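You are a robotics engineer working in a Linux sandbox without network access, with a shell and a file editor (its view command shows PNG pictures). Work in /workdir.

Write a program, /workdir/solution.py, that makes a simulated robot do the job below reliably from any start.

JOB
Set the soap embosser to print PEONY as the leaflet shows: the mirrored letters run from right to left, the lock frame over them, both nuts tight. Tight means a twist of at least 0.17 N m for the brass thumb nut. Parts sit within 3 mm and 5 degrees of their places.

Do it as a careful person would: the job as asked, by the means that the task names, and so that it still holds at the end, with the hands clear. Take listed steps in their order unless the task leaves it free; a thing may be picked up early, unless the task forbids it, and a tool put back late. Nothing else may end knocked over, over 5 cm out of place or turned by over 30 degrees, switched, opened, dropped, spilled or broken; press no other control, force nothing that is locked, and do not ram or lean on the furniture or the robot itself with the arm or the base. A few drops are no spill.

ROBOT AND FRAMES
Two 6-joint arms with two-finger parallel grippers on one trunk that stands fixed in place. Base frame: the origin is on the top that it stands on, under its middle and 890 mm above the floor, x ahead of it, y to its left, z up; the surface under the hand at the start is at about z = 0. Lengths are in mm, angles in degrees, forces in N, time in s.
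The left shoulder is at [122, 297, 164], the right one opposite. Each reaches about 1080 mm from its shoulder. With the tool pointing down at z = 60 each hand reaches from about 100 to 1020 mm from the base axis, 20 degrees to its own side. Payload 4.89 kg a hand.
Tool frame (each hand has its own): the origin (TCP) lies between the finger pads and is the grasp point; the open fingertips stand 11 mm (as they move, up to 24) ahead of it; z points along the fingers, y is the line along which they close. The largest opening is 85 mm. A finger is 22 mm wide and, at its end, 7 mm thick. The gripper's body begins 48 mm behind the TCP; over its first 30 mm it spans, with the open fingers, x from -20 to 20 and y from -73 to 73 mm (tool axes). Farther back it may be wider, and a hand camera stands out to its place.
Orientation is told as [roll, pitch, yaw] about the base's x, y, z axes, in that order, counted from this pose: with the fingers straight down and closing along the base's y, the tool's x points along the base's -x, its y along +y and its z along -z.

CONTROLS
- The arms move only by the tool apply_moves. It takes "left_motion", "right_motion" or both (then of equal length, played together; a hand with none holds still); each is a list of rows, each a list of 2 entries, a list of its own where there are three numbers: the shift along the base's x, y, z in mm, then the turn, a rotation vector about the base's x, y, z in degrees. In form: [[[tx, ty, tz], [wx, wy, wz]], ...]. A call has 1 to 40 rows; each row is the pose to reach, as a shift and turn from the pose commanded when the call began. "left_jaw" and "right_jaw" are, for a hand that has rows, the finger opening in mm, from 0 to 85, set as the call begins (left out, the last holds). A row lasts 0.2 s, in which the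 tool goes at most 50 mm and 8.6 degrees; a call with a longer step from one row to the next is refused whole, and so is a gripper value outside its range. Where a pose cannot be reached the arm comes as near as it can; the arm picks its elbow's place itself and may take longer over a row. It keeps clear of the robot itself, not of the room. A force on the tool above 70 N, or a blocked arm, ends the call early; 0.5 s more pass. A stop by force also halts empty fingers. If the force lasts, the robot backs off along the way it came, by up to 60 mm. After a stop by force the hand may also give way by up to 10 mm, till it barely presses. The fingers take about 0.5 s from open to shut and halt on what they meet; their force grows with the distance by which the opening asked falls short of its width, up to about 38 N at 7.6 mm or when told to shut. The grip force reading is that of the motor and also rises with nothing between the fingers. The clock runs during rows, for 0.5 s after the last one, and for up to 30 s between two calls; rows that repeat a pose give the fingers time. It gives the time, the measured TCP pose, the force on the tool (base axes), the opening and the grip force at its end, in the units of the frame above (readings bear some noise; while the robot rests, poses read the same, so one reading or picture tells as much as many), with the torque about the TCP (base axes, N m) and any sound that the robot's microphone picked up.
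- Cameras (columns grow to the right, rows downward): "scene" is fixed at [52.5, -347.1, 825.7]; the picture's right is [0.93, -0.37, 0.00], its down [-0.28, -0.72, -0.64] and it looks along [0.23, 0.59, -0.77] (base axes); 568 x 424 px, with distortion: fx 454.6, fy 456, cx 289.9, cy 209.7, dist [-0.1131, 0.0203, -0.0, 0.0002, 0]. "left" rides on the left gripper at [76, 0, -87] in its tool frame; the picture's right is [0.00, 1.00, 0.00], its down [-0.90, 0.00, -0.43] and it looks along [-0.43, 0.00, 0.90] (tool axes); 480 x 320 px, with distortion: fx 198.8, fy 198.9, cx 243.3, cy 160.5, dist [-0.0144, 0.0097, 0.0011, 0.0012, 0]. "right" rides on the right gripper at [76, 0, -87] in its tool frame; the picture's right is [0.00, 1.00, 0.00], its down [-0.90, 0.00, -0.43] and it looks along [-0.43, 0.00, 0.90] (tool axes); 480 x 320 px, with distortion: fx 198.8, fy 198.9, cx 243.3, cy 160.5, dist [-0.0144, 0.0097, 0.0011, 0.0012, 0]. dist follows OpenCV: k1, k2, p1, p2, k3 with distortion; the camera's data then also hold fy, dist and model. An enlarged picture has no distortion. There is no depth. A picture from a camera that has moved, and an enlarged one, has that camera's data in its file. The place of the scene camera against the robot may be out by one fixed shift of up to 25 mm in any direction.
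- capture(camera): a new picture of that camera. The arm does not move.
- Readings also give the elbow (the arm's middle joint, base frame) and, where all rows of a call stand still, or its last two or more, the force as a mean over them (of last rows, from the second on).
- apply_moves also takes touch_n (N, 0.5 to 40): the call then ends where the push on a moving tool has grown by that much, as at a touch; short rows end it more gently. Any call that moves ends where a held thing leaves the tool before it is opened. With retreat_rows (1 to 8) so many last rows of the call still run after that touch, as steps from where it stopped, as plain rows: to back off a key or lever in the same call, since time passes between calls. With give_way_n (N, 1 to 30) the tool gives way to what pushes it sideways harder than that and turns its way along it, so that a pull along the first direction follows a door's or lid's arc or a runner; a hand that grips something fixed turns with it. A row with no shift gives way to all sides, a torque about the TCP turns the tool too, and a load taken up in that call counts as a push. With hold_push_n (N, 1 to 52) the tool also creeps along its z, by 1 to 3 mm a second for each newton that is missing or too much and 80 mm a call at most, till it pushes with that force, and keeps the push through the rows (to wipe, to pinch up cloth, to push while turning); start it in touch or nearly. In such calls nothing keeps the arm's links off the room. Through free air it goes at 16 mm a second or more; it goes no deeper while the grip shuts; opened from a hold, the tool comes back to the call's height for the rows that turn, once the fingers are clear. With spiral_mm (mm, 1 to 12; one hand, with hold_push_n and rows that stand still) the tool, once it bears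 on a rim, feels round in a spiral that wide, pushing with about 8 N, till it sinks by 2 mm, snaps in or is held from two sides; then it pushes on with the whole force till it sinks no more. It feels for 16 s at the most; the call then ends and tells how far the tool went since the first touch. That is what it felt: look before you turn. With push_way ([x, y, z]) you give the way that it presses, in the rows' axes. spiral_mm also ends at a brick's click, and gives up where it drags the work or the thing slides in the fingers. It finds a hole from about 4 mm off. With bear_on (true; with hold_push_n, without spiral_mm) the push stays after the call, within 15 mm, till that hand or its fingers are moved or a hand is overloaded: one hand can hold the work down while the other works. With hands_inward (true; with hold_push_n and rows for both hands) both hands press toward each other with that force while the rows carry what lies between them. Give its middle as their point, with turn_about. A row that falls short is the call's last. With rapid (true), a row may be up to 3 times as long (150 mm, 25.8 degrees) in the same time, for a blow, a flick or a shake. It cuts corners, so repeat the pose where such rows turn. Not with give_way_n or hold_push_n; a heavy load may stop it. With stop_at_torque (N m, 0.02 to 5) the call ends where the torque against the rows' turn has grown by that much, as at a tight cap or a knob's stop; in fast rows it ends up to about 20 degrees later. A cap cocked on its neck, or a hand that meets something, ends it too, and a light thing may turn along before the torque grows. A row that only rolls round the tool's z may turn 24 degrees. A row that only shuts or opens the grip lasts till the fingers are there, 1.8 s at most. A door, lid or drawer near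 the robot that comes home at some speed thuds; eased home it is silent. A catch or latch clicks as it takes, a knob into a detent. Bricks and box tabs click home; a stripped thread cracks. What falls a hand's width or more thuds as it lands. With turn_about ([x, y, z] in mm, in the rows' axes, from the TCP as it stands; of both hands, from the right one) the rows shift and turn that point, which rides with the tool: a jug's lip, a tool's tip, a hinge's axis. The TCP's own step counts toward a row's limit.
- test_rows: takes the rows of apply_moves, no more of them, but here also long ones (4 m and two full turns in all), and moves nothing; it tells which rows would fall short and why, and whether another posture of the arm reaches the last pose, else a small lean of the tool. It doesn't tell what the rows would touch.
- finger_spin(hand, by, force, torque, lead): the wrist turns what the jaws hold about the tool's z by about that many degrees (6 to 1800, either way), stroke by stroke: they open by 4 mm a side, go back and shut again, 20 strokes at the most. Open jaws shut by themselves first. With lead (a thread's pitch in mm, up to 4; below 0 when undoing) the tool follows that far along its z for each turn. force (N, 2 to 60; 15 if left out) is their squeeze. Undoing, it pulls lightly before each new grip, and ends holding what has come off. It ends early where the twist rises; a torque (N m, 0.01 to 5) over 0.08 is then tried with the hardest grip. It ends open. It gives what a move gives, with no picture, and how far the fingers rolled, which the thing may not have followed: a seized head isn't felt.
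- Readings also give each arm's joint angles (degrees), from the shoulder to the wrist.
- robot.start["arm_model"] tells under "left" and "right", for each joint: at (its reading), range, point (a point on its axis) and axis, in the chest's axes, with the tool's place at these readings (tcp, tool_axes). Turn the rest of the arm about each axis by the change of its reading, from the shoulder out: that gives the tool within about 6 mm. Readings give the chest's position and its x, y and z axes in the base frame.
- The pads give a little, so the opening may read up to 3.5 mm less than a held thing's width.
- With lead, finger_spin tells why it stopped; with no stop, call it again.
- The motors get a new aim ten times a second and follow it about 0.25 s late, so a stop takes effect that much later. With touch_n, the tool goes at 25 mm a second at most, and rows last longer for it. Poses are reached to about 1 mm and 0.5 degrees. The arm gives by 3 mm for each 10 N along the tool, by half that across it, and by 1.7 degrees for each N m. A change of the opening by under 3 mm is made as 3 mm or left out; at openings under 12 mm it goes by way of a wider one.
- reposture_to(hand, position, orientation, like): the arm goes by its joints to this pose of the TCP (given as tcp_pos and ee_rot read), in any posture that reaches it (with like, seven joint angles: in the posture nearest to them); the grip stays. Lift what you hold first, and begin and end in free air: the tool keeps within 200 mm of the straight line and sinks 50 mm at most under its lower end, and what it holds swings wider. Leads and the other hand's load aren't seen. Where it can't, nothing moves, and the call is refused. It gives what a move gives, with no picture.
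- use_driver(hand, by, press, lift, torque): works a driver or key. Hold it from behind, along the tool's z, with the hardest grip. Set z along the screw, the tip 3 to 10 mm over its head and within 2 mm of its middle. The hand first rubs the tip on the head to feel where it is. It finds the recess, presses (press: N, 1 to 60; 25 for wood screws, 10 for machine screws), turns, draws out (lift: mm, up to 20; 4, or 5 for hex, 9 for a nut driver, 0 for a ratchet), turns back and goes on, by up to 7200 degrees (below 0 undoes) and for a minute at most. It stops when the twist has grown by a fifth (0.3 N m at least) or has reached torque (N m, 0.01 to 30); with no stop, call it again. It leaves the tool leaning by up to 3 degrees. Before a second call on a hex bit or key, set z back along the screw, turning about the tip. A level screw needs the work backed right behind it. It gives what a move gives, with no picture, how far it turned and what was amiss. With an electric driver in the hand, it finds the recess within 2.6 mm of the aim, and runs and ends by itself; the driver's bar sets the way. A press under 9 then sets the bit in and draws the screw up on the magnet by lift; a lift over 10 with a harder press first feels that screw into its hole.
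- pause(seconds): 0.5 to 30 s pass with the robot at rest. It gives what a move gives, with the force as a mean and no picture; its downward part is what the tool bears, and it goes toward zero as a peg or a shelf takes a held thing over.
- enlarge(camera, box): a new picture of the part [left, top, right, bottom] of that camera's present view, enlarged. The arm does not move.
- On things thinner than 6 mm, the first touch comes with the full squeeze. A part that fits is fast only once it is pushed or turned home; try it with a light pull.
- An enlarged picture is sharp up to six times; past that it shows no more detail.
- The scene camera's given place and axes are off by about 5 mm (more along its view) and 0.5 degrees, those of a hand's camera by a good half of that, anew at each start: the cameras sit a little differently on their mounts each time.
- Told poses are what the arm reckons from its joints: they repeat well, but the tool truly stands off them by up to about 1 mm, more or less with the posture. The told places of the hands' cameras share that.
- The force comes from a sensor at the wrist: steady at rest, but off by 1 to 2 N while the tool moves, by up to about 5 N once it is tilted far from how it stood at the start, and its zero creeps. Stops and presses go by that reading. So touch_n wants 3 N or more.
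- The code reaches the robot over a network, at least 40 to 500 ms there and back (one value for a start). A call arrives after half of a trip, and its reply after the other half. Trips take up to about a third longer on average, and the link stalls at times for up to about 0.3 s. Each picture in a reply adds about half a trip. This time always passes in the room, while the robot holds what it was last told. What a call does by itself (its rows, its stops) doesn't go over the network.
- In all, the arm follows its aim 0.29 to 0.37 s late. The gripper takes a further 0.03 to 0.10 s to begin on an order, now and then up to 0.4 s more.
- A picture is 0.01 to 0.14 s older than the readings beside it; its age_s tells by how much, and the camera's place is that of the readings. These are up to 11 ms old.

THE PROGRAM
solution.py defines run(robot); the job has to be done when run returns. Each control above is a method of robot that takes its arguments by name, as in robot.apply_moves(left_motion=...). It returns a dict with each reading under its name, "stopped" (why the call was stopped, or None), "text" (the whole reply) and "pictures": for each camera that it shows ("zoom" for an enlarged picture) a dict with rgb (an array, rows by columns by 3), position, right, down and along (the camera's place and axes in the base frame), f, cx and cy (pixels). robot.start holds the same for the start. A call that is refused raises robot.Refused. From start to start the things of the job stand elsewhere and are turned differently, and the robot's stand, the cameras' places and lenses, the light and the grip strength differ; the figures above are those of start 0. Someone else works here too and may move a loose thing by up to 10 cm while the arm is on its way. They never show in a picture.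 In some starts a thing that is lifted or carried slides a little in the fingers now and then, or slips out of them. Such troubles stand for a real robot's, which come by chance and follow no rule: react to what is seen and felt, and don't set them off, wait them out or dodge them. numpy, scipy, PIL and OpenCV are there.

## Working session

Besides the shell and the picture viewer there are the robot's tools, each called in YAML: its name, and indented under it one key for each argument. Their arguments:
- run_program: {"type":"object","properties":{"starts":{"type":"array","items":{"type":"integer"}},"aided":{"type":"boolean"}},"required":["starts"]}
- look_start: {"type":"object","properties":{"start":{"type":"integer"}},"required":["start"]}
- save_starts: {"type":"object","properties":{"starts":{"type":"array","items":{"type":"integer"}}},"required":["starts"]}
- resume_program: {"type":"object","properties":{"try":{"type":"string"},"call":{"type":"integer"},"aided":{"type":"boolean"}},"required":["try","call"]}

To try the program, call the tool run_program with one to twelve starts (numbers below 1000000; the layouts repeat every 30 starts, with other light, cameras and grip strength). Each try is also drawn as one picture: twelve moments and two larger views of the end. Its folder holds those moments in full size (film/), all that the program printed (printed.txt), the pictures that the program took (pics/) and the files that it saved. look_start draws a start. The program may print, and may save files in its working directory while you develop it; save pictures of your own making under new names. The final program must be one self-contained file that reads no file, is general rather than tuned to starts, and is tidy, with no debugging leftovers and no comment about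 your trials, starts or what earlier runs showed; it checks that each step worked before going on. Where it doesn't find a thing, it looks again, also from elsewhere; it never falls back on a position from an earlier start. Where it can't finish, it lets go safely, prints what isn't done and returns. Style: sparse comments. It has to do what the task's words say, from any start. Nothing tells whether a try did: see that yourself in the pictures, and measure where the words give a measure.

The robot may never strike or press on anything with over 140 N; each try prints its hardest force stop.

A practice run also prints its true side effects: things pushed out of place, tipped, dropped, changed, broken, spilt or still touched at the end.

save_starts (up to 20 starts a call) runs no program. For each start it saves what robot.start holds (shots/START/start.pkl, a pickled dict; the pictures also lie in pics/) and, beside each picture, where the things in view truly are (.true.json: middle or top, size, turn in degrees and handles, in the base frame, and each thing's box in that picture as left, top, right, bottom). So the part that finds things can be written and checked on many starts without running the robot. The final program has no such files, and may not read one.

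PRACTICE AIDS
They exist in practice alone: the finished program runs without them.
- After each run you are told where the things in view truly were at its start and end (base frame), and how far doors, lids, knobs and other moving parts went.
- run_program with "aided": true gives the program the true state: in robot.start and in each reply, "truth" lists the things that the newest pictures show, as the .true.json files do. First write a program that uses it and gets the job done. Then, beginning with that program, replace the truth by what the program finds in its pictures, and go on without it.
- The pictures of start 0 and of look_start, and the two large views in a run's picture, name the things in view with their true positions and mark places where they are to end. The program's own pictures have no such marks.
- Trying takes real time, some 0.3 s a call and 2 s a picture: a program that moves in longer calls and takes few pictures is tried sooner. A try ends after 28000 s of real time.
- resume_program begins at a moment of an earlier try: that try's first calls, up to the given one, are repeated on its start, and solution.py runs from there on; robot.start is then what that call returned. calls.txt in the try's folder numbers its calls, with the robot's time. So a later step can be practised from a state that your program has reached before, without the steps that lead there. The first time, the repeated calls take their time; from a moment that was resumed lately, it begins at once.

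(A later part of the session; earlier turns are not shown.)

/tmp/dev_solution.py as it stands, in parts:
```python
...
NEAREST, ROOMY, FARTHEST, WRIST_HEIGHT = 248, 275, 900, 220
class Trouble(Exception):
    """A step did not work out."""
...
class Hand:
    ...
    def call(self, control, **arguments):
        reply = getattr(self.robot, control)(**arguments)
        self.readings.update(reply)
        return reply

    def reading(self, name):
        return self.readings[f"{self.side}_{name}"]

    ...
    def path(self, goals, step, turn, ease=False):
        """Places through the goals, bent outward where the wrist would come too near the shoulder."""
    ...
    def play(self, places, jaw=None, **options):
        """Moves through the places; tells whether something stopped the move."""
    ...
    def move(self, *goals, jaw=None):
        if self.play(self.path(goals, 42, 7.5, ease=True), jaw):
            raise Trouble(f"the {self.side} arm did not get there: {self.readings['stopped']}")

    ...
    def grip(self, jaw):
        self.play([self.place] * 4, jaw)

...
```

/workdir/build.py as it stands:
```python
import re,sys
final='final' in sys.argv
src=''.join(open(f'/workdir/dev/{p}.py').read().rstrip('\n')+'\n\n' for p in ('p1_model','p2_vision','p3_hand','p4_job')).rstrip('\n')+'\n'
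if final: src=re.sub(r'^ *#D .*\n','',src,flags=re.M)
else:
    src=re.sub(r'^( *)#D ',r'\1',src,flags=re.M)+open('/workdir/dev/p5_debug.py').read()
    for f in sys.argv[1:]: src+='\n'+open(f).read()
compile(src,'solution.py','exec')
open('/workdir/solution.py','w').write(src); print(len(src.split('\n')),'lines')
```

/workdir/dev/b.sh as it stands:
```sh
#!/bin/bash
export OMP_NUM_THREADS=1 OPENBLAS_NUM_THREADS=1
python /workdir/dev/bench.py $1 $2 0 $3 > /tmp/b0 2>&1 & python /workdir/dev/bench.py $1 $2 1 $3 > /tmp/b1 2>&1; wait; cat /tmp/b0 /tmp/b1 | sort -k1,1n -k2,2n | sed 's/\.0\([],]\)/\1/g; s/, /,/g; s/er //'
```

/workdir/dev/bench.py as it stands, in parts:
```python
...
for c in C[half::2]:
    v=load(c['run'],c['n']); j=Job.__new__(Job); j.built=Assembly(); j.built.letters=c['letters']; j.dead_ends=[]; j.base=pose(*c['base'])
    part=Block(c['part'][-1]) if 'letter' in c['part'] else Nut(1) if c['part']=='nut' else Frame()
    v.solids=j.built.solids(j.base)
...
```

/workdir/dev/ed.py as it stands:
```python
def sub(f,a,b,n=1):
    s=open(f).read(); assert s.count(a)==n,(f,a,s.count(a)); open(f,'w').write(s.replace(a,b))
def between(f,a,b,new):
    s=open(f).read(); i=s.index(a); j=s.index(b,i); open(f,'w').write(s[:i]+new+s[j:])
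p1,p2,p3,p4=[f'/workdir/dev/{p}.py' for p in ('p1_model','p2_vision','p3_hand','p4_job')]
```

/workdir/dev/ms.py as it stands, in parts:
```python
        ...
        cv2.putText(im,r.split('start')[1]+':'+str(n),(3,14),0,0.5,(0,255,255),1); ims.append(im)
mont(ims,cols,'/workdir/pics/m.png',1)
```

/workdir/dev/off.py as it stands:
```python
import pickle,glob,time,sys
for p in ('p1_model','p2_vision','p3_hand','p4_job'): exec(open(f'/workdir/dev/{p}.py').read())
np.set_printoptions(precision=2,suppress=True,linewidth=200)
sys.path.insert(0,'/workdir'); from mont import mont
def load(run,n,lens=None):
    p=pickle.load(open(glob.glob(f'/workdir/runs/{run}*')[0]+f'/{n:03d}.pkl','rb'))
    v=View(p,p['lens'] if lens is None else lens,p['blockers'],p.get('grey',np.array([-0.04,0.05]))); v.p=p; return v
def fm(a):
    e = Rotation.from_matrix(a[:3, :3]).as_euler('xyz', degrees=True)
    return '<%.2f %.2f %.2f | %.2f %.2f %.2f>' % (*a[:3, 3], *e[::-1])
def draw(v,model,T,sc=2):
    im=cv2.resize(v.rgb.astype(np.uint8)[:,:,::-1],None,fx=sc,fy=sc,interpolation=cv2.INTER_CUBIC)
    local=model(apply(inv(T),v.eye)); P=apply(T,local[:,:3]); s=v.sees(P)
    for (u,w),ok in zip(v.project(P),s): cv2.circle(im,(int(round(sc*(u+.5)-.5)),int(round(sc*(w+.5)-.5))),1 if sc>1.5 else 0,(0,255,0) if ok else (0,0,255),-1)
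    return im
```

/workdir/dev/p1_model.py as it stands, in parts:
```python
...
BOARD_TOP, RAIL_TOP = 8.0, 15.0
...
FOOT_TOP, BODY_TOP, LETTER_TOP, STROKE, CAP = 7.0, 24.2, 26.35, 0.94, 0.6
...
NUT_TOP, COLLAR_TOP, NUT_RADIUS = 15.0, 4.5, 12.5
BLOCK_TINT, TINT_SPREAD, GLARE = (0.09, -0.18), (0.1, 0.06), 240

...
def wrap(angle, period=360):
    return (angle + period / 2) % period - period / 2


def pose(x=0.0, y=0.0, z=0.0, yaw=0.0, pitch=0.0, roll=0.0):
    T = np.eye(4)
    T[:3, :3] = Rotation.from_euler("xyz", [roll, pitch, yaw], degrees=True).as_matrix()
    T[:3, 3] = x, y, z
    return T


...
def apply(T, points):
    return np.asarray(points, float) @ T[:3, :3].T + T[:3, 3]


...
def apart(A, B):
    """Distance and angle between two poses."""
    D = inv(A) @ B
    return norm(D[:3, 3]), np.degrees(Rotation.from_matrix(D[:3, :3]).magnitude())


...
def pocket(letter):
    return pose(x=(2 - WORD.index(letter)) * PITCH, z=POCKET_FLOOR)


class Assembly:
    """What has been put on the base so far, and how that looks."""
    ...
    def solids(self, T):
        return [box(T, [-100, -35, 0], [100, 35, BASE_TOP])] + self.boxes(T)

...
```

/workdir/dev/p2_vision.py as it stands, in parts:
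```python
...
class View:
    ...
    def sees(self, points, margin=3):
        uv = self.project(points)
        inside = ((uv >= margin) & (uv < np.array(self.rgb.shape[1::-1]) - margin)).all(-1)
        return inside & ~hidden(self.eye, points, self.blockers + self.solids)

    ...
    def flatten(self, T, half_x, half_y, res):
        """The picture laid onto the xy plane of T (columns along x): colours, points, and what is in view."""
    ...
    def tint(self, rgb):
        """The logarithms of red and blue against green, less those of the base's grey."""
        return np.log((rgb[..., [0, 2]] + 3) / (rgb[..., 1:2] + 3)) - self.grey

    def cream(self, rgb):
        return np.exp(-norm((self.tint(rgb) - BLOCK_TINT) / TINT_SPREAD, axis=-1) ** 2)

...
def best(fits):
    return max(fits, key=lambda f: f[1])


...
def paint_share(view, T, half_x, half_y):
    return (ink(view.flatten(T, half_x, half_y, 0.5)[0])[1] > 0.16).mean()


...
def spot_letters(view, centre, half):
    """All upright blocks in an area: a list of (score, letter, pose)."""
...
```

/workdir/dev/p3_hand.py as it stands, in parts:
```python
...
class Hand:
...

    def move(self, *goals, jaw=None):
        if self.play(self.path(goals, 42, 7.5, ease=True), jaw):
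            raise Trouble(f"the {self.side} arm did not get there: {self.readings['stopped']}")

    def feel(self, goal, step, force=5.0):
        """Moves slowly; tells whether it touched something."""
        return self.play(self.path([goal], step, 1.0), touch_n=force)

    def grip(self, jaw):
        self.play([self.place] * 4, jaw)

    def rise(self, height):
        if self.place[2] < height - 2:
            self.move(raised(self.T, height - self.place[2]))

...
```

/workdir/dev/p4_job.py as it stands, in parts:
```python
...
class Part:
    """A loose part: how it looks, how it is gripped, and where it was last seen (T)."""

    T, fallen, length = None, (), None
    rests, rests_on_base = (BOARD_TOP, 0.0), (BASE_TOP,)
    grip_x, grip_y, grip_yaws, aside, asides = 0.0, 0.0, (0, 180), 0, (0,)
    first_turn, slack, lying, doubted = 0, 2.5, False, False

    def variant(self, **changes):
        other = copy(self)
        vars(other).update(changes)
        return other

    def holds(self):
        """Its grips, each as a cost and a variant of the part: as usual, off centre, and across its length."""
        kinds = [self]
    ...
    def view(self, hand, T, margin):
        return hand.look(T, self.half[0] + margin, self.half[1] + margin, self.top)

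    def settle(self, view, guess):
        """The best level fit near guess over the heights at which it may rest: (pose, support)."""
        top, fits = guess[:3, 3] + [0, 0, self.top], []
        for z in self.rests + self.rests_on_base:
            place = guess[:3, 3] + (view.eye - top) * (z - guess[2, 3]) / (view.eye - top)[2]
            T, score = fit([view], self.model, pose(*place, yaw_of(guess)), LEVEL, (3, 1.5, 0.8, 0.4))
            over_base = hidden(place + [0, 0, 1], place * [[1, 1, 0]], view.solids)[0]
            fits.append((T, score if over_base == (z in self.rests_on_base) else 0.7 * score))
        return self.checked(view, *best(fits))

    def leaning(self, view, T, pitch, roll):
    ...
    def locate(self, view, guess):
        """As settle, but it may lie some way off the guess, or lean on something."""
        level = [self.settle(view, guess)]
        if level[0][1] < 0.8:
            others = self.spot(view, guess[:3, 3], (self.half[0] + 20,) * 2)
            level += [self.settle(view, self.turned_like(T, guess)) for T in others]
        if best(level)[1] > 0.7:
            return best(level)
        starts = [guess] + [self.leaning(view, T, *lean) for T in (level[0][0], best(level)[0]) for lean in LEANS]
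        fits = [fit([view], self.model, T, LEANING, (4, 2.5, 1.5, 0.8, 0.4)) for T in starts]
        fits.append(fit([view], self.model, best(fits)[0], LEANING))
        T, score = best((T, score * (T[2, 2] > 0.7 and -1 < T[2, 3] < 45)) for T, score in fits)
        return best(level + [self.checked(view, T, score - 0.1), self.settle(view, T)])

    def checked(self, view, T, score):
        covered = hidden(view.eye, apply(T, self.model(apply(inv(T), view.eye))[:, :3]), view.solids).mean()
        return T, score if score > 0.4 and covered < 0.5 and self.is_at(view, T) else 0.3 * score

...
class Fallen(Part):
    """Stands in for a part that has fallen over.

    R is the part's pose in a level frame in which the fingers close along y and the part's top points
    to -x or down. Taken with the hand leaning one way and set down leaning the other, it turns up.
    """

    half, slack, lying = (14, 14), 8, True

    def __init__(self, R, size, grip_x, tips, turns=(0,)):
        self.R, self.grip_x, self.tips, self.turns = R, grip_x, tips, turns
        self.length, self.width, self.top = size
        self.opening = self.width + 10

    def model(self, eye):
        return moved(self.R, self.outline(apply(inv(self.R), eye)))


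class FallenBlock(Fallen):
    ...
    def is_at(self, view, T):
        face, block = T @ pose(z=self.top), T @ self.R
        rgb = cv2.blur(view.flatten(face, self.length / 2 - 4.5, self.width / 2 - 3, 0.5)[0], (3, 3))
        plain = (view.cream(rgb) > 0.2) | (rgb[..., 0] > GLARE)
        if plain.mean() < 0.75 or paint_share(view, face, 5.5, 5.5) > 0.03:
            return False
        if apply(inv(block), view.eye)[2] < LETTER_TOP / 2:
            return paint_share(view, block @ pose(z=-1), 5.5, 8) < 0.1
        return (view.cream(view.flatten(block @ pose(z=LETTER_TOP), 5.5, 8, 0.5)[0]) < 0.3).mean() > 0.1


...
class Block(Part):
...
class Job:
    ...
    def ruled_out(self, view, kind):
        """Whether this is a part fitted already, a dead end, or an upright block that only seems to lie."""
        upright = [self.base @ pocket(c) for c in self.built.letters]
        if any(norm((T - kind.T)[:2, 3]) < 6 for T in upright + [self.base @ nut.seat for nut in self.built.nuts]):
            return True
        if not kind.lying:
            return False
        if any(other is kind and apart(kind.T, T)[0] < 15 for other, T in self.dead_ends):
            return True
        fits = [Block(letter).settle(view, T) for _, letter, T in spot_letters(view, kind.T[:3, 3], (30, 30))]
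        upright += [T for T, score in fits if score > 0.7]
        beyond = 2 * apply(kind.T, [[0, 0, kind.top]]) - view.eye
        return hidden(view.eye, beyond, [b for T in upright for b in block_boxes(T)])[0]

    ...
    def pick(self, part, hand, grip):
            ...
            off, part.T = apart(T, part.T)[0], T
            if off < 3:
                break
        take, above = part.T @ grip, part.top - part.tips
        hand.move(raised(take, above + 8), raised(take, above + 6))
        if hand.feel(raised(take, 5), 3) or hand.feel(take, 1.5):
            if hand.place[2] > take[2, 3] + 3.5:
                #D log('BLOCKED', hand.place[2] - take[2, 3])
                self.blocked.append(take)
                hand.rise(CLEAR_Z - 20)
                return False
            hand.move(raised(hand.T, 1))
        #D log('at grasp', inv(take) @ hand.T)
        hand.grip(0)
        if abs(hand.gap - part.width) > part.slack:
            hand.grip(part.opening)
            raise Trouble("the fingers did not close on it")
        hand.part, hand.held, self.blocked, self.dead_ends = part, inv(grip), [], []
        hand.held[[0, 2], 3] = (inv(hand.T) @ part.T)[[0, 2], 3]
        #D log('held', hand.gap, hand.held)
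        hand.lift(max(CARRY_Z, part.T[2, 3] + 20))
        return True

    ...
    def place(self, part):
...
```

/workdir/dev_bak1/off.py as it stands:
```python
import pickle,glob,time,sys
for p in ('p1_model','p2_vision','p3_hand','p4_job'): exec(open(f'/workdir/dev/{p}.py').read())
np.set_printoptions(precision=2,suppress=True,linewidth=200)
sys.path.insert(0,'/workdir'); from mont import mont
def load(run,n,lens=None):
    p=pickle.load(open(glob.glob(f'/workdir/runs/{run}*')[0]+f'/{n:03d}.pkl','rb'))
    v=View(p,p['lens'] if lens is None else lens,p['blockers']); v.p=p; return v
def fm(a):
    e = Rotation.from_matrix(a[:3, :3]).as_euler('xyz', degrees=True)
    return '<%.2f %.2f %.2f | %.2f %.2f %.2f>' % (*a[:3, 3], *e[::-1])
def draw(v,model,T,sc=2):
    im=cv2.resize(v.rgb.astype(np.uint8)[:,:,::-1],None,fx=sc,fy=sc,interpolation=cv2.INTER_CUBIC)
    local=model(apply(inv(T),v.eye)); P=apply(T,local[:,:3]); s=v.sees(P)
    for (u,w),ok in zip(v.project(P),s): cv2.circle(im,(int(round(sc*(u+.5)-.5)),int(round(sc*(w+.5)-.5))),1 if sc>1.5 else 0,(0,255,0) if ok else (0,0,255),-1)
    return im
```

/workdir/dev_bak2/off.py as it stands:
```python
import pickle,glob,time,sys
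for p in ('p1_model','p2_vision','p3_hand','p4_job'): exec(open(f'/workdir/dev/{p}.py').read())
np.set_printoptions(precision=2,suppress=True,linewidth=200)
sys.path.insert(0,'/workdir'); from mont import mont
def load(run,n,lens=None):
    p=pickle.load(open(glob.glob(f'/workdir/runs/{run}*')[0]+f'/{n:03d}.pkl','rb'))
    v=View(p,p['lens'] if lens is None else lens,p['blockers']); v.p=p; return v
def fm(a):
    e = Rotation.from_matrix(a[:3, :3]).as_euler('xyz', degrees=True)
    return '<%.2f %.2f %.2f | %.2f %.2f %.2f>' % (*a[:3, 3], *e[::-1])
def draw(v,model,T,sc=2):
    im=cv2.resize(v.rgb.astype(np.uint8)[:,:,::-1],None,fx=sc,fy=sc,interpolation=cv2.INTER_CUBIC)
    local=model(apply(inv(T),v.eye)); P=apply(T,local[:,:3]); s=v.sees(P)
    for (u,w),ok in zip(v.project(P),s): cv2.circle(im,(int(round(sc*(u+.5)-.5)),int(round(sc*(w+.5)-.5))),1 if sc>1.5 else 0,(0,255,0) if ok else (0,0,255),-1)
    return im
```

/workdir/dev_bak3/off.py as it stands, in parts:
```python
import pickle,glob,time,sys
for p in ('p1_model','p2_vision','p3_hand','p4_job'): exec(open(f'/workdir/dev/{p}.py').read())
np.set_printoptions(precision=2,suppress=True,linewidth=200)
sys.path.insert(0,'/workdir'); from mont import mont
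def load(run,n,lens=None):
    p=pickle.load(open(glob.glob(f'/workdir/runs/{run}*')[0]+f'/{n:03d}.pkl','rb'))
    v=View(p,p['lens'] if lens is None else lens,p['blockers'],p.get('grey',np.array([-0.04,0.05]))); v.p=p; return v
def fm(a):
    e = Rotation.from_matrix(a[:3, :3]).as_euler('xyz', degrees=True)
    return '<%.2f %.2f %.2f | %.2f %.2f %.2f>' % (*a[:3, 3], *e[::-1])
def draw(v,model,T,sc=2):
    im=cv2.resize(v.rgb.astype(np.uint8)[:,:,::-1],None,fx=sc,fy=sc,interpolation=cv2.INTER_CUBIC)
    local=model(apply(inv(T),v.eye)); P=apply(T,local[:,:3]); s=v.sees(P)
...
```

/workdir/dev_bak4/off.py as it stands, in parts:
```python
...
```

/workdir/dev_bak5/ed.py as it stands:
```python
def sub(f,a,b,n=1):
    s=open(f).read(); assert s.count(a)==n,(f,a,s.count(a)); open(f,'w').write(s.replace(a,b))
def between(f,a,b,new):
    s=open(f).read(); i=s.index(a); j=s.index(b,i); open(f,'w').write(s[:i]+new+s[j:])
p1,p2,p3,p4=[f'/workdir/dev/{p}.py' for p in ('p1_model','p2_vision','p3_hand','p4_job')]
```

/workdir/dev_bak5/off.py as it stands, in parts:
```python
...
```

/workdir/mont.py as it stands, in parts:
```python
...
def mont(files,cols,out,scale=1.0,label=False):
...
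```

View /workdir/runs/040_start26/film.png

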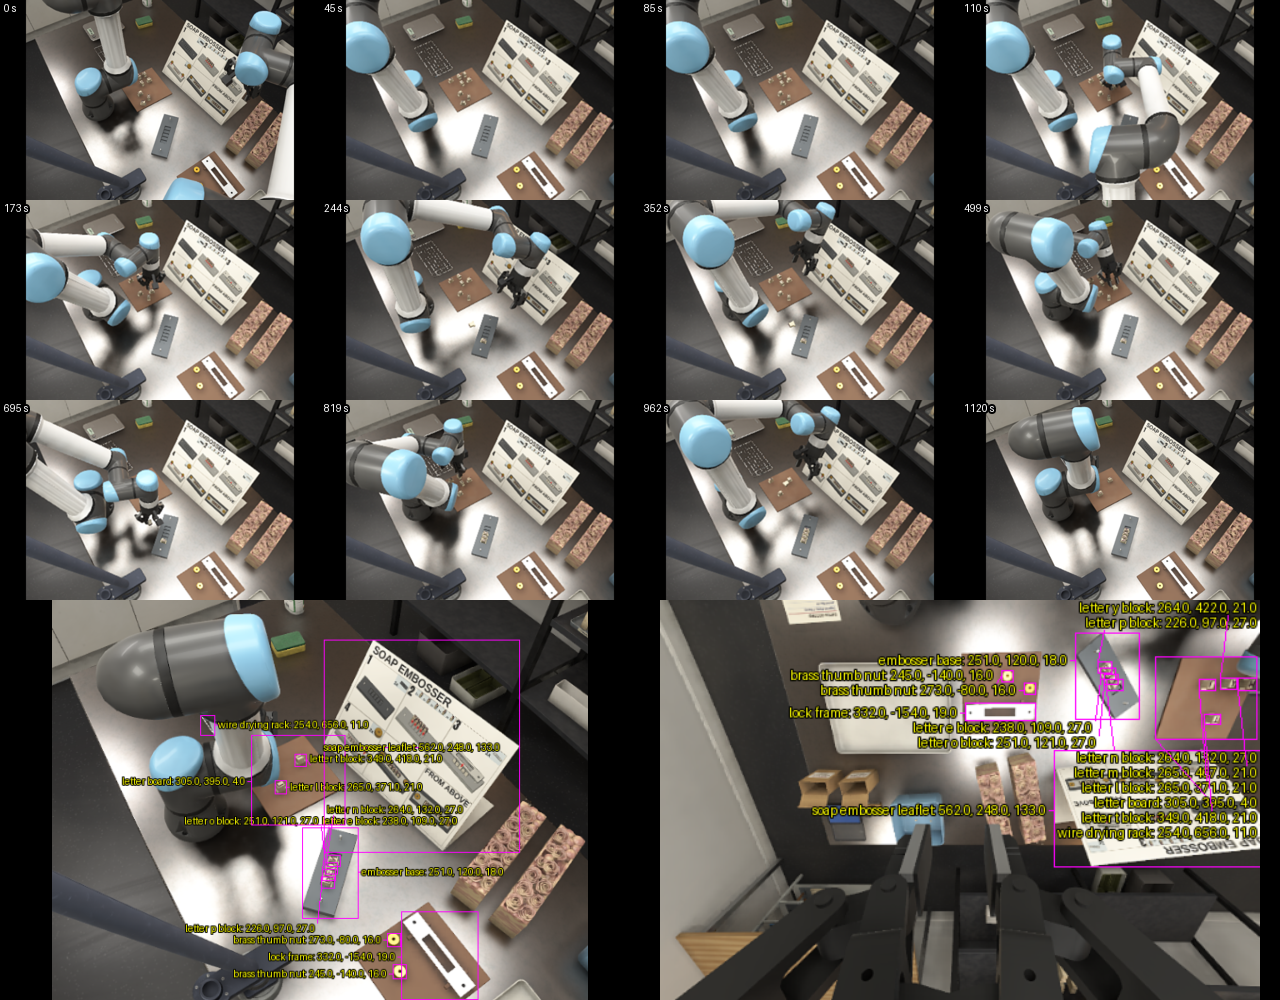

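```bash
cd /workdir; cat > solution.py <<'EOF'
import numpy as np
from scipy.spatial.transform import Rotation
def run(robot):
    r=robot.pause(seconds=0.5); print(r['text'][:900])
    for name,rows in dict(up=[[[0,0,10],[0,0,0]],[[0,0,40],[0,0,0]]], out=[[[30,0,0],[0,0,0]],[[60,0,30],[0,0,0]]],
                     straighten=[[[0,0,0],[10,0,0]],[[0,0,0],[44,0,0]]], down=[[[0,0,-10],[0,0,0]]],
                     all=[[[20,0,10],[11,0,0]],[[80,0,40],[44,0,0]]]).items():
        print(name, robot.test_rows(left_motion=rows)['text'][:500])
    p=r['left_tcp_pos']
    try:
        q=robot.reposture_to(hand='left',position=[p[0]+50,p[1],p[2]+80],orientation=[0,0,r['left_ee_rot'][2]],like=r['left_joint angles'])
        print(q['text'][:900])
    except robot.Refused as e: print('refused',e)
EOF
```

```text
(no output)
```

resume_program:
  try: "040_start26"
  call: 429

```text
start 26: the program ran to its end; ended at 1100 s after 7 calls; force stops 0; side effects: none; picture: runs/041_start26/film.png
truly, at the start (base frame, mm): embosser base middle [251.0, 120.0, 18.0], turned 41.0 degrees; letter p block middle [250.0, 316.0, 21.0], turned 54.0 degrees; letter e block middle [342.0, 465.0, 21.0], turned -176.0 degrees; letter o block middle [289.0, 329.0, 21.0], turned -27.0 degrees; letter n block middle [313.0, 467.0, 21.0], turned -176.0 degrees; letter y block middle [303.0, 421.0, 21.0], turned -170.0 degrees; lock frame middle [332.0, -154.0, 19.0], turned -89.0 degrees; brass thumb nut middle [273.0, -80.0, 16.0], turned -134.0 degrees; soap loaf middle [579.0, -61.0, 49.0], turned 14.0 degrees; soap embosser leaflet middle [562.0, 248.0, 133.0], turned -82.0 degrees; soap loaf middle [608.0, -154.0, 49.0], turned 14.0 degrees; wire drying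 rack middle [254.0, 656.0, 11.0], turned -89.0 degrees; lock frame board middle [292.0, -154.0, 8.0], turned -89.0 degrees; sponge middle [550.0, 830.0, 16.0]
truly, at the end (base frame, mm): embosser base middle [251.0, 120.0, 18.0], turned 41.0 degrees; letter p block middle [226.0, 97.0, 27.0], turned -139.0 degrees; letter e block middle [238.0, 109.0, 27.0], turned -139.0 degrees; letter o block middle [251.0, 121.0, 27.0], turned 42.0 degrees; letter n block middle [264.0, 132.0, 27.0], turned 41.0 degrees; letter y block middle [264.0, 422.0, 21.0], turned 90.0 degrees; lock frame middle [332.0, -154.0, 19.0], turned -89.0 degrees; brass thumb nut middle [273.0, -80.0, 16.0], turned -134.0 degrees; brass thumb nut middle [245.0, -140.0, 16.0], turned 175.0 degrees; letter t block middle [349.0, 418.0, 21.0], turned -90.0 degrees; letter m block middle [265.0, 467.0, 21.0], turned -87.0 degrees; letter board middle [305.0, 395.0, 4.0], turned -90.0 degrees; letter l block middle [265.0, 371.0, 21.0], turned -88.0 degrees; wire drying rack middle [254.0, 656.0, 11.0], turned -89.0 degrees; soap embosser leaflet middle [562.0, 248.0, 133.0], turned -82.0 degrees
t: 1096.1
left_tcp_pos: [263.7, 439.0, 90.2]
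left_ee_rot: [-0.5, 44.6, 89.7]
left_force: [1.7, 0.3, 0.1]
left_mean force: [1.69, 0.35, -0.02]
left_wrist_torque: [-0.03, 0.17, -0.21]
left_finger_gap: 28.8
left_gripper_force: 0.1
left_joint angles: [-72.0, -20.2, 0.0, 146.5, 83.2, 77.2, 12.8]
left_elbow: [21.1, 278.9, 562.9]
right_tcp_pos: [329.9, -250.1, 640.1]
right_ee_rot: [-0.1, -0.1, 0.0]
right_force: [0.1, 0.7, 1.6]
right_mean force: [0.32, 0.59, 1.37]
right_wrist_torque: [-0.1, -0.01, -0.06]
right_finger_gap: 26.8
right_gripper_force: 0.0
right_joint angles: [7.5, -8.9, 0.0, 49.4, 40.6, 90.1, 7.5]
right_elbow: [-6.2, -422.0, 584.1]
chest position: [-0.1, 0.2, 164.0]
chest axes: [[1.0, 0.0, 0.0], [0.0, 1.0, 0.0], [0.0, 0.0, 1.0]]
up left hand would fall short: row 1, 2 (row 1: the arm would meet the robot's body; short by 10.0 mm and 0.0 degrees; no clear posture reaches the last pose from here; it does with the tool turned by [0.0, 11.0, -11.0] degrees about the base axes)
out every row is in reach
straighten left hand would fall short: row 1, 2 (row 1: the arm would meet the robot's body; short by 0.0 mm and 8.0 degrees; another posture of the arm reaches the last pose)
down every row is in reach
all every row is in reach
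t: 1099.5
left_tcp_pos: [313.8, 438.9, 170.1]
left_ee_rot: [0.0, 0.1, 89.5]
left_force: [-0.8, 0.2, -0.3]
left_wrist_torque: [-0.03, -0.11, -0.02]
left_finger_gap: 28.8
left_gripper_force: 0.1
left_joint angles: [-36.1, -38.8, 0.0, 141.0, 102.1, 90.0, 53.5]
left_elbow: [-151.0, 257.1, 495.2]
right_tcp_pos: [329.7, -250.2, 640.1]
right_ee_rot: [-0.1, -0.1, 0.0]
right_force: [0.3, 0.6, 1.4]
right_wrist_torque: [-0.1, 0.03, -0.06]
right_finger_gap: 26.8
right_gripper_force: 0.1
right_joint angles: [7.4, -8.9, 0.0, 49.4, 40.6, 90.1, 7.5]
right_elbow: [-6.2, -422.0, 584.1]
chest position: [-0.2, 0.2, 164.0]
chest axes: [[1.0, 0.0, 0.0], [0.0, 1.0, 0.0], [0.0, 0.0, 1.0]]
```

```bash
cd /workdir; cp final_v1.py solution.py; grep -n "def ruled_out\|seats\|vetoed" final_v1.py | head; sed -n '/def identify/,/def find(/p' final_v1.py
```

```text
1018:        seats = [nut.seat for nut in self.built.nuts] + [pocket(c) for c in self.built.letters]
1019:        return any(norm((self.base @ seat - T)[:2, 3]) < 6 for seat in seats)
    def identify(self, hand, part, guess):
        """The part as it shows in a close view: itself, its stand-in if it has fallen over, or None."""
        view, found = part.view(hand, guess, 22), [(0, None)]
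        for kind in (part, *part.fallen):
            kind.T, score = kind.locate(view, guess)
            tried = kind.lying and any(other is kind and apart(kind.T, T)[0] < 15 for other, T in self.dead_ends)
            if not tried and not self.taken(kind.T):
                found.append((score - kind.sure, kind))
            if kind is part and score > part.certain:
                break
        kind = max(found, key=lambda f: f[0])[1]
        return kind

    def find(self, part):
```

```bash
cd /workdir; cat > /tmp/e.py <<'EOF'
exec(open('/workdir/dev/ed.py').read())
sub(p3,'''    def move(self, *goals, jaw=None):
        if self.play(self.path(goals, 42, 7.5, ease=True), jaw):
            raise Trouble(f"the {self.side} arm did not get there: {self.readings['stopped']}")
''','''    def move(self, *goals, jaw=None):
        if self.play(self.path(goals, 42, 7.5, ease=True), jaw):
            why = self.readings["stopped"]
            if not why:
                self.back_out()
            raise Trouble(f"the {self.side} arm did not get there: {why or 'out of reach'}")

    def back_out(self):
        """Frees an arm that has come up against the robot's own body: outward, upward and upright."""
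        out, (z, yaw) = self.place[:2] - self.axis, self.place[2:4]
        x, y = self.axis + out * max(1, ROOMY / norm(out))
        self.call("reposture_to", hand=self.side, position=[float(x), float(y), float(max(z, 160))],
                  orientation=[0, 0, float(wrap(yaw))], like=list(self.reading("joint angles")))
''')
sub(p4,'''        upright = [self.base @ pocket(c) for c in self.built.letters]
        if any(norm((T - kind.T)[:2, 3]) < 6 for T in upright + [self.base @ nut.seat for nut in self.built.nuts]):
            return True
        if not kind.lying:
            return False
        if any(other is kind and apart(kind.T, T)[0] < 15 for other, T in self.dead_ends):
            return True
''','''        upright = [self.base @ pocket(c) for c in self.built.letters]
        fitted = upright + [self.base @ nut.seat for nut in self.built.nuts]
        if kind is not self.frame and any(norm((T - kind.T)[:2, 3]) < 6 for T in fitted):
            return True
        if not kind.lying:
            return False
        if sum(other is kind and apart(kind.T, T)[0] < 15 for other, T in self.dead_ends) > 2:
            return True
''')
sub(p4,"        return self.checked(view, *best(fits))\n","        return self.checked(view, *max(fits, key=lambda f: f[1] - self.wary * min(f[0][2, 3], BOARD_TOP)))\n")
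sub(p4,"self.checked(view, T, score - 0.1), self.settle(view, T)","self.checked(view, T, score - (0.2 if self.lying else 0.1)), self.settle(view, T)")
sub(p4,"    first_turn, slack, lying, doubted = 0, 2.5, False, False\n","    first_turn, slack, wary, lying, doubted = 0, 2.5, 0, False, False\n")
sub(p4,"    half, slack, lying = (14, 14), 8, True\n","    half, slack, lying = (14, 14), 8, True\n    wary = 0.012  # in doubt it is taken to lie low, as the fingers feel the ground but not a miss\n")
sub(p4,'''            hand.grip(part.opening)
            raise Trouble("the fingers did not close on it")
''','''            self.blocked.append(take)
            hand.grip(part.opening)
            raise Trouble("the fingers did not close on it")
''')
EOF
python /tmp/e.py; awk 'length>120 && !/#D/ {print FILENAME": "FNR}' dev/p[1-4]*.py; cat dev/bench_make.py; python dev/bench_make.py 040; (time dev/b.sh 040 let | grep -v "tilt 90 err \[-\?[0-2],-\?[0-2],0\]") 2>&1 | tail -70
```

```text
exec(open('/workdir/dev/off.py').read())
import re,ast,os,random
out=[]
for d in sorted(glob.glob('/workdir/runs/'+sys.argv[1]+'*')):
    run=os.path.basename(d); base=None; seen=set(); letters=[]; cur='P'; info={}
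    for l in open(d+'/log.txt'):
        m=re.match(r'\[\d+ \d+s p(\d+)\] (.*)',l)
        if not m: continue
        n,t=int(m[1]),m[2]
        if t.startswith('STATE'): base=ast.literal_eval(t[6:])['base']
        g=re.match(r'gauge letter (\w)',t)
        if g: letters=letters+[g[1]]
        g=re.match(r'identify (letter \w|lock frame|nut)',t)
        if g: cur=g[1]; info[n]=('id',cur,base,letters)
        if t.startswith('hover'): info[n]=('hover',cur,base,letters)
    for n,(what,cur,base,letters) in info.items():
        p=pickle.load(open(f'{d}/{n:03d}.pkl','rb')); g=p['asked'][0]
        key='block' if 'letter' in cur else 'nut' if cur=='nut' else 'lock frame'
        near=[t for t in p['truth'] if key in t['name'] and 'board' not in t['name'] and t.get('tilt',0)>8 and norm(np.array(t['centre'][:2])-g[:2,3])<(30 if key!='lock frame' else 80)]
        far=not any(key in t['name'] and t.get('tilt',0)>8 and norm(np.array(t['centre'][:2])-g[:2,3])<55 for t in p['truth'])
        k=(what,tuple(np.round(p['T'][:3,3]/25)),tuple(np.round(np.array(near[0]['centre'])/4)) if near else tuple(np.round(g[:2,3]/15)))
        if k in seen or not (near or far): continue
        seen.add(k); out.append(dict(run=run,n=n,what=what,part=cur,base=base,letters=letters,true=near[0] if near else None))
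pickle.dump(out,open('/workdir/dev/bench_'+sys.argv[1]+'.pkl','wb'))
from collections import Counter
print(Counter((c['what'],c['part'][:3],c['true'] is not None) for c in out))
Counter({('id', 'let', False): 318, ('id', 'loc', False): 97, ('hover', 'let', False): 64, ('id', 'let', True): 40, ('id', 'nut', False): 37, ('hover', 'let', True): 34, ('hover', 'nut', False): 20, ('hover', 'loc', False): 10, ('hover', 'loc', True): 6, ('id', 'loc', True): 4, ('hover', 'nut', True): 4, ('id', 'nut', True): 3})
                        ~~~~~~~~~~~^^^^^
                        ~~~~~~~~~~~^^^^^
    if s>k.sure and not j.ruled_out(v,k): found.append((s-k.sure,i,k))
    if s>k.sure and not j.ruled_out(v,k): found.append((s-k.sure,i,k))
  File "/workdir/dev/bench.py",line 14,in <module>
  File "/workdir/dev/bench.py",line 14,in <module>
  File "<string>",line 345,in ruled_out
  File "<string>",line 345,in ruled_out
AttributeError: 'Job' object has no attribute 'frame'
AttributeError: 'Job' object has no attribute 'frame'
Traceback (most recent call last):
Traceback (most recent call last):

real	0m2.781s
user	0m4.398s
sys	0m0.129s
```

```bash
cd /workdir; cmp solution.py final_v1.py && echo same; sed -i 's/j.dead_ends=\[\];/j.dead_ends=[]; j.frame=Frame();/; s/else Frame()$/else j.frame/' dev/bench.py; (time dev/b.sh 040 let | grep -v "tilt 90 err \[-\?[0-2],-\?[0-2],0\]"; dev/b.sh 040 locnut) 2>&1 | tail -70
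```

```text
same
8 22 i r P (102,[-4,27]) [0.09,0.09,0.91,0.48] kind 2 tilt 102 err [-1,0,0]
8 24 h r P (102,[-4,27]) [0.1,0.4,0.91,0.53] kind 2 tilt 102 err [-1,-1,0]
8 43 i r E (90,[8,22]) [0.11,0.77,0.14,0.16] kind 1 tilt 83 err [-1,1,-6]
8 46 h r E (90,[8,22]) [0.08,0.63,0.68,0.27] kind 2 tilt 95 err [-5,-2,11]
8 73 h r O (90,[17,43]) [0.08,0.12,0.9,0.72] kind 2 tilt 101 err [1,-1,1]
15 23 i r P (90,[0,14]) [0.08,0.66,0.51,0.1] kind 1 tilt 90 err [4,-2,0]
15 47 i r E (90,[0,14]) [0.04,0.72,0.11,0.49] kind 1 tilt 90 err [2,-4,8]
15 90 i r N (102,[4,35]) [0.07,0.12,0.18,0.12] NONE
15 121 i r N (102,[4,35]) [0.06,0.09,0.93,0.12] kind 2 tilt 102 err [-1,0,0]
15 123 h r N (102,[4,35]) [0.09,0.11,0.86,0.85] kind 2 tilt 101 err [0,-1,1]
15 128 i r N (102,[-4,27]) [0.07,0.46,0.11,0.42] NONE
15 130 h r N (102,[-4,27]) [0.04,0.45,0.91,0.69] kind 2 tilt 101 err [0,-1,1]
15 131 h r N (102,[-4,27]) [0.09,0.47,0.86,0.63] kind 2 tilt 101 err [1,0,1]
15 153 h r Y (43,[19,48]) [0.73] kind 0 tilt 36 err [1,-1,0]
15 160 h r Y (43,[19,48]) [0.47,0.1,0.21,0.19] NONE
15 166 i r Y (43,[19,48]) [0.86] kind 0 tilt 45 err [0,-2,-3]
15 167 h r Y (43,[19,48]) [0.79] kind 0 tilt 44 err [0,-2,1]
19 58 i r P (90,[0,14]) [0.05,0.73,0.41,0.41] kind 1 tilt 90 err [1,3,8]
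19 72 i r P (90,[0,14]) [0.04,0.76,0.09,0.57] kind 1 tilt 91 err [-1,-1,1]
19 141 i r P (90,[0,14]) [0.07,0.68,0.1,0.1] kind 1 tilt 88 err [-1,-1,-1]
19 210 h r P (90,[0,14]) [0.1,0.74,0.65,0.52] kind 1 tilt 90 err [-3,3,8]
19 242 i r P (90,[0,14]) [0.06,0.74,0.47,0.12] kind 1 tilt 90 err [1,3,8]
19 412 i r N (90,[8,22]) [0.03,0.72,0.11,0.08] kind 1 tilt 74 err [-2,4,-8]
23 86 i r N (90,[8,22]) [0.06,0.75,0.12,0.16] kind 1 tilt 90 err [0,2,-8]
23 109 i r Y (90,[0,14]) [0.1,0.55,0.53,0.09] NONE
26 42 i r E (90,[0,14]) [0.07,0.12,0.13,0.09] NONE
26 54 i r E (90,[0,14]) [0.04,0.41,0.08,0.1] NONE
26 71 i r E (90,[0,14]) [0.09,0.46,0.48,0.43] NONE
26 84 i r E (90,[0,14]) [0.09,0.21,0.12,0.12] NONE
26 162 i r Y (87,[8,23]) [0.06,0.27,0.16,0.17] NONE
29 56 i r O (62,[14,38]) [0.14,0.71,0.55,0.58] kind 1 tilt 69 err [0,1,6]
29 58 h r O (62,[14,38]) [0.1,0.72,0.59,0.18] kind 1 tilt 69 err [-1,1,-1]
29 88 i r N (90,[0,14]) [0.07,0.26,0.12,0.12] NONE

real	3m17.292s
user	6m17.924s
sys	0m0.165s
19 448 i ame (18,[12,32]) [0.81] kind 0 tilt 16 err [0,1,0]
19 450 h ame (18,[12,32]) [0.78] kind 0 tilt 18 err [-1,1,0]
19 451 h ame (19,[10,34]) [0.79] kind 0 tilt 18 err [-1,2,0]
19 456 i ame (16,[12,32]) [0.84] kind 0 tilt 13 err [0,1,-1]
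19 459 h ame (16,[12,32]) [0.64] kind 0 tilt 12 err [0,1,-1]
19 479 i nut (180,[0,15]) [0.65,0.72,0.42] kind 1 tilt 180 err [0,-1,-1]
19 481 h nut (180,[0,15]) [0.58,0.78,0.46] kind 1 tilt 180 err [1,0,0]
23 469 i nut (90,[-3,28]) [0.09,0.11,0.62] kind 2 tilt 90 err [3,-1,-1]
23 471 h nut (90,[-3,28]) [0.52,0.56,0.71] kind 2 tilt 90 err [1,0,-1]
23 472 h nut (90,[-3,28]) [0.57,0.43,0.74] kind 2 tilt 90 err [1,0,-1]
23 494 i nut (90,[-4,29]) [0.1,0.47,0.73] kind 2 tilt 90 err [2,-1,-1]
23 496 h nut (90,[-4,29]) [0.49,0.46,0.87] kind 2 tilt 90 err [1,0,-1]
29 164 i ame (42,[20,53]) [0.49] NONE
29 177 i ame (42,[20,53]) [0.11] NONE
29 183 h ame (42,[20,53]) [0.49] NONE
29 184 h ame (42,[20,53]) [0.11] NONE
29 191 h ame (42,[20,53]) [0.6] kind 0 tilt 42 err [0,1,1]
```

```bash
cd /workdir; cat > /tmp/t.py <<'EOF'
exec(open('/workdir/dev/off.py').read())
C=pickle.load(open('/workdir/dev/bench_040.pkl','rb'))
want={('19',26),('19',27),('19',209),('19',210),('26',162),('29',88),('26',84),('26',42),('26',54),('26',71),('23',109),('15',90),('15',128)}
ims=[]
for c in C:
    if (c['run'][9:],c['n']) not in want: continue
    v=load(c['run'],c['n']); b=Assembly(); b.letters=c['letters']; v.solids=b.solids(pose(*c['base']))
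    k=Block('P').fallen[0 if c['true']['tilt']<95 else 1]; k.is_at=lambda *a:True
    T,s=k.locate(v,v.p['asked'][0]); face,block=T@pose(z=k.top),T@k.R
    rgb = cv2.blur(v.flatten(face, k.length / 2 - 4.5, k.width / 2 - 3, 0.5)[0], (3, 3)); col=np.median(rgb,axis=(0,1))
    per=[]
    for z in (0,8):
        k.rests,k.rests_on_base=(z,),(); per.append(round(float(k.settle(v,T)[1]),2))
    print(c['run'],c['n'],round(s,2),per,(apply(block,[0,0,13])-c['true']['centre']).round(),col.round(),v.tint(col),'plain',((v.cream(rgb) > 0.2) | (rgb[..., 0] > GLARE)).mean().round(2),'paint',paint_share(v,face,5.5,5.5),'eye z',apply(inv(block),v.eye)[2].round(),
      paint_share(v, block @ pose(z=-1), 5.5, 8),(v.cream(v.flatten(block @ pose(z=LETTER_TOP), 5.5, 8, 0.5)[0]) < 0.3).mean().round(2), v.grey)
    im=cv2.resize(draw(v,k.model,T),None,fx=.34,fy=.34,interpolation=cv2.INTER_AREA); cv2.putText(im,c['run'][9:]+':'+str(c['n']),(3,14),0,0.5,(0,255,255),1); ims.append(im)
mont(ims,4,'/workdir/pics/m.png',1)
EOF
python /tmp/t.py
```

```text
040_start15 90 0.61 [0.61, 0.6] [ -3. -15.  -7.] [97. 73. 59.] [ 0.29 -0.25] plain 0.05 paint 0.0 eye z 17.0 0.0 1.0 [-0.02  0.05]
040_start15 128 0.11 [0.11, 0.1] [-8. -4.  1.] [140. 133. 132.] [ 0.07 -0.06] plain 0.32 paint 0.0 eye z -122.0 0.0 1.0 [-0.02  0.05]
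040_start19 210 0.74 [0.64, 0.76] [-3.  3.  8.] [181. 175. 158.] [ 0.1  -0.17] plain 1.0 paint 0.0 eye z 12.0 0.0 1.0 [-0.07  0.07]
040_start23 109 0.55 [0.55, 0.57] [-1.  1. -0.] [225. 218. 190.] [ 0.08 -0.17] plain 1.0 paint 0.0 eye z -31.0 0.0 1.0 [-0.05  0.04]
040_start26 42 0.12 [0.42, 0.11] [ 2. -1. -0.] [227. 230. 214.] [ 0.04 -0.09] plain 0.0 paint 0.0 eye z -103.0 0.0 0.97 [-0.05  0.01]
040_start26 54 0.41 [0.4, 0.12] [-2. -1. -0.] [241. 240. 219.] [ 0.05 -0.11] plain 0.91 paint 0.0 eye z -71.0 0.0 1.0 [-0.05  0.01]
040_start26 71 0.46 [0.46, 0.11] [-3. -4. -0.] [241. 241. 221.] [ 0.05 -0.1 ] plain 0.8 paint 0.0 eye z -91.0 0.0 1.0 [-0.05  0.01]
040_start26 84 0.69 [0.68, 0.5] [5. 1. 9.] [228. 228. 208.] [ 0.05 -0.1 ] plain 0.12 paint 0.0 eye z -12.0 0.0 1.0 [-0.05  0.01]
040_start26 162 0.91 [0.8, 0.91] [-1. -1. -0.] [227. 229. 214.] [ 0.04 -0.08] plain 0.0 paint 0.0 eye z 14.0 0.0 1.0 [-0.05  0.01]
040_start29 88 0.86 [0.61, 0.86] [4. 1. 8.] [206. 203. 185.] [ 0.01 -0.1 ] plain 0.0 paint 0.0 eye z 13.0 0.0 1.0 [0.01 0.01]
```

View /workdir/pics/m.png

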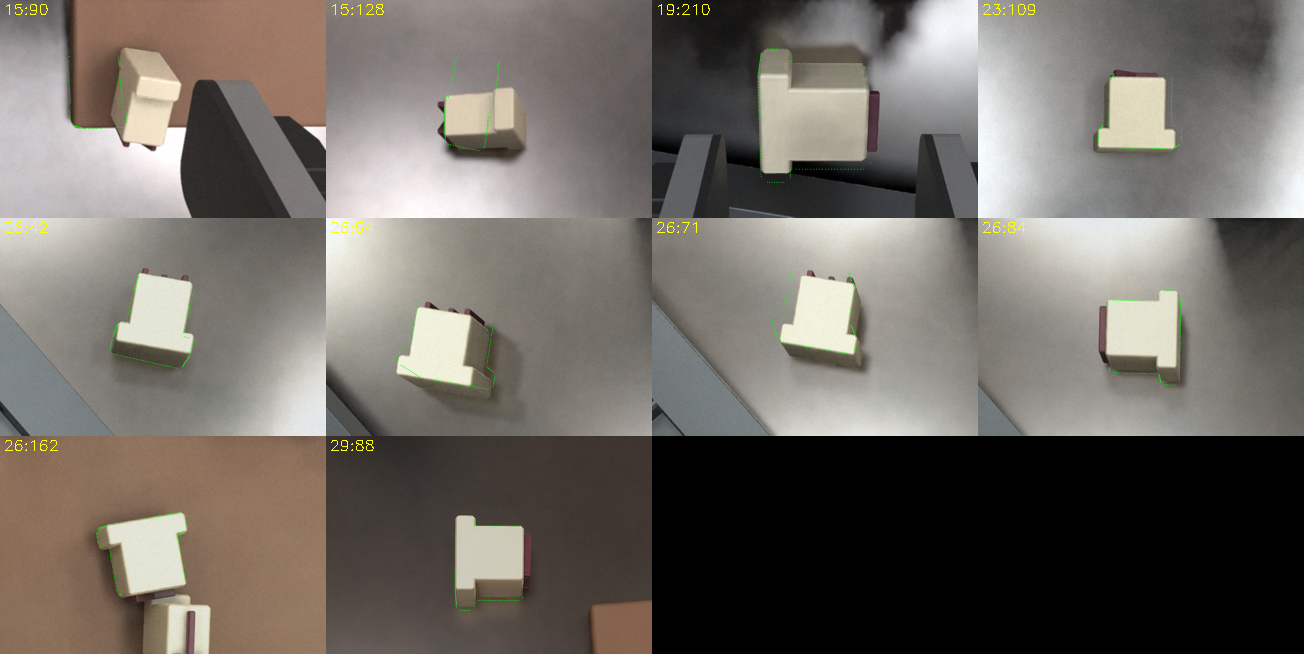

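```bash
cd /workdir; cat > /tmp/e.py <<'EOF'
exec(open('/workdir/dev/ed.py').read())
sub(p4,"plain = (view.cream(rgb) > 0.2) | (rgb[..., 0] > GLARE)","plain = (abs(view.tint(rgb) - BLOCK_TINT) < (0.12, 0.13)).all(2) | (rgb[..., 0] > GLARE)")
EOF
python /tmp/e.py; (time dev/b.sh 040 let | grep -v "tilt 90 err \[-\?[0-2],-\?[0-2],0\]" | grep NONE; dev/b.sh 040 neg 170) 2>&1 | tail -70
```

```text
15 90 i r N (102,[4,35]) [0.07,0.12,0.18,0.12] NONE
15 128 i r N (102,[-4,27]) [0.07,0.46,0.11,0.42] NONE
15 160 h r Y (43,[19,48]) [0.47,0.1,0.21,0.19] NONE
23 109 i r Y (90,[0,14]) [0.1,0.55,0.53,0.09] NONE
26 42 i r E (90,[0,14]) [0.07,0.12,0.44,0.09] NONE
26 54 i r E (90,[0,14]) [0.04,0.41,0.08,0.1] NONE
26 71 i r E (90,[0,14]) [0.09,0.46,0.48,0.43] NONE

real	3m31.016s
user	6m42.918s
sys	0m0.129s
19 84 i r P None [0.17,0.1,0.27,0.7] kind 3 tilt 147 err [0,0,10] lettn block
19 116 i r P None [0.08,0.57,0.68,0.63] kind 2 tilt 99 err [-47,-67,5] wire drying rack
```

```bash
cd /workdir; cat > /tmp/t.py <<'EOF'
exec(open('/workdir/dev/off.py').read())
C=pickle.load(open('/workdir/dev/bench_040.pkl','rb'))
want={('19',84):2,('19',116):1}
ims=[]
for c in C:
    if (c['run'][9:],c['n']) not in want: continue
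    v=load(c['run'],c['n']); b=Assembly(); b.letters=c['letters']; v.solids=b.solids(pose(*c['base']))
    k=Block('P').fallen[want[(c['run'][9:],c['n'])]]
    T,s=k.locate(v,v.p['asked'][0]); face,block=T@pose(z=k.top),T@k.R
    rgb = cv2.blur(v.flatten(face, k.length / 2 - 4.5, k.width / 2 - 3, 0.5)[0], (3, 3)); col=np.median(rgb,axis=(0,1))
    print(c['n'],fm(T),s,col,v.tint(col),v.eye,[(round(a,2),l,fm(U),round(Block(l).settle(v,U)[1],2)) for a,l,U in spot_letters(v,T[:3,3],(30,30))],[(round(a,2),l,round(Block(l).settle(v,U)[1],2)) for a,l,U in spot_letters(v,[*T[:2,3],8],(30,30))])
    im=cv2.resize(draw(v,k.model,T),None,fx=.6,fy=.6,interpolation=cv2.INTER_AREA); ims.append(im)
mont(ims,2,'/workdir/pics/m.png',1)
EOF
python /tmp/t.py
```

```text
84 <304.84 210.03 19.97 | -20.38 -0.62 -33.33> 0.697920704685179 [196.74 185.65 165.32] [ 0.09 -0.17] [338.86 288.94 287.51] [(0.63, 'T', '<307.47 221.00 19.97 | -84.00 0.00 0.00>', np.float64(0.1))] [(0.63, 'T', np.float64(0.06))]
116 <202.05 389.08 5.68 | -89.74 1.38 -24.46> 0.6760413421129556 [57.12 54.26 53.53] [ 0.08 -0.07] [338.86 435.37 287.99] [] []
```

View /workdir/pics/m.png

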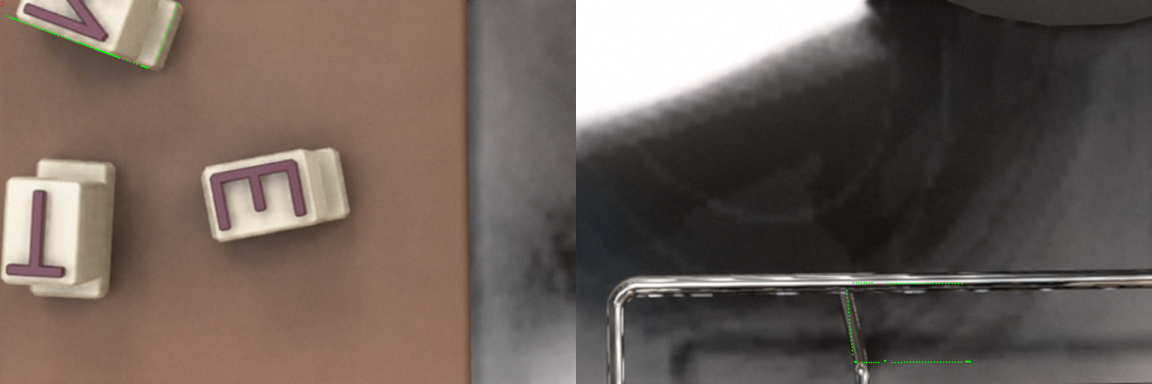

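```bash
cd /workdir; cat > /tmp/e.py <<'EOF'
exec(open('/workdir/dev/ed.py').read())
sub(p4,'''        """Whether this is a part fitted already, a dead end, or an upright block that only seems to lie."""''','''        """Whether this is a part fitted already, a dead end, half out of view, or a block that only seems to lie."""''')
sub(p4,'''        fits = [Block(letter).settle(view, T) for _, letter, T in spot_letters(view, kind.T[:3, 3], (30, 30))]
''','''        if view.sees(apply(kind.T, list(product((-12, 12), (-12, 12), (0, kind.top))))).mean() < 0.7:
            return True
        fits = [Block(letter).settle(view, T) for _, letter, T in spot_letters(view, kind.T[:3, 3], (30, 30))]
''')
EOF
python /tmp/e.py; (time dev/b.sh 040 letnut | grep " i " | grep NONE; dev/b.sh 040 neg 170) 2>&1 | tail -70
```

```text
15 90 i r N (102,[4,35]) [0.07,0.12,0.18,0.12] NONE
15 128 i r N (102,[-4,27]) [0.07,0.46,0.11,0.42] NONE
23 109 i r Y (90,[0,14]) [0.1,0.55,0.53,0.09] NONE
26 42 i r E (90,[0,14]) [0.07,0.12,0.44,0.09] NONE
26 54 i r E (90,[0,14]) [0.04,0.41,0.08,0.1] NONE
26 71 i r E (90,[0,14]) [0.09,0.46,0.48,0.43] NONE

real	3m30.830s
user	6m57.160s
sys	0m0.160s
19 116 i r P None [0.08,0.57,0.68,0.63] kind 3 tilt 180 err [-45,-92,2] wire drying rack
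```

```bash
cd /workdir; cat > /tmp/e.py <<'EOF'
exec(open('/workdir/dev/ed.py').read())
sub(p4,"if plain.mean() < 0.75 or paint_share","if plain.mean() < 0.75 or rgb.mean() < SHADE or paint_share")
sub(p1,"BLOCK_TINT, TINT_SPREAD, GLARE = (0.09, -0.18), (0.1, 0.06), 240","BLOCK_TINT, TINT_SPREAD, SHADE, GLARE = (0.09, -0.18), (0.1, 0.06), 75, 240")
EOF
python /tmp/e.py; awk 'length>120 && !/#D/ {print FILENAME": "FNR}' dev/p[1-4]*.py; python build.py dev/x_drop.py; mkdir -p dev_bak7; cp dev/p*.py dev/x_drop.py dev_bak7/
```

```text
1556 lines
```

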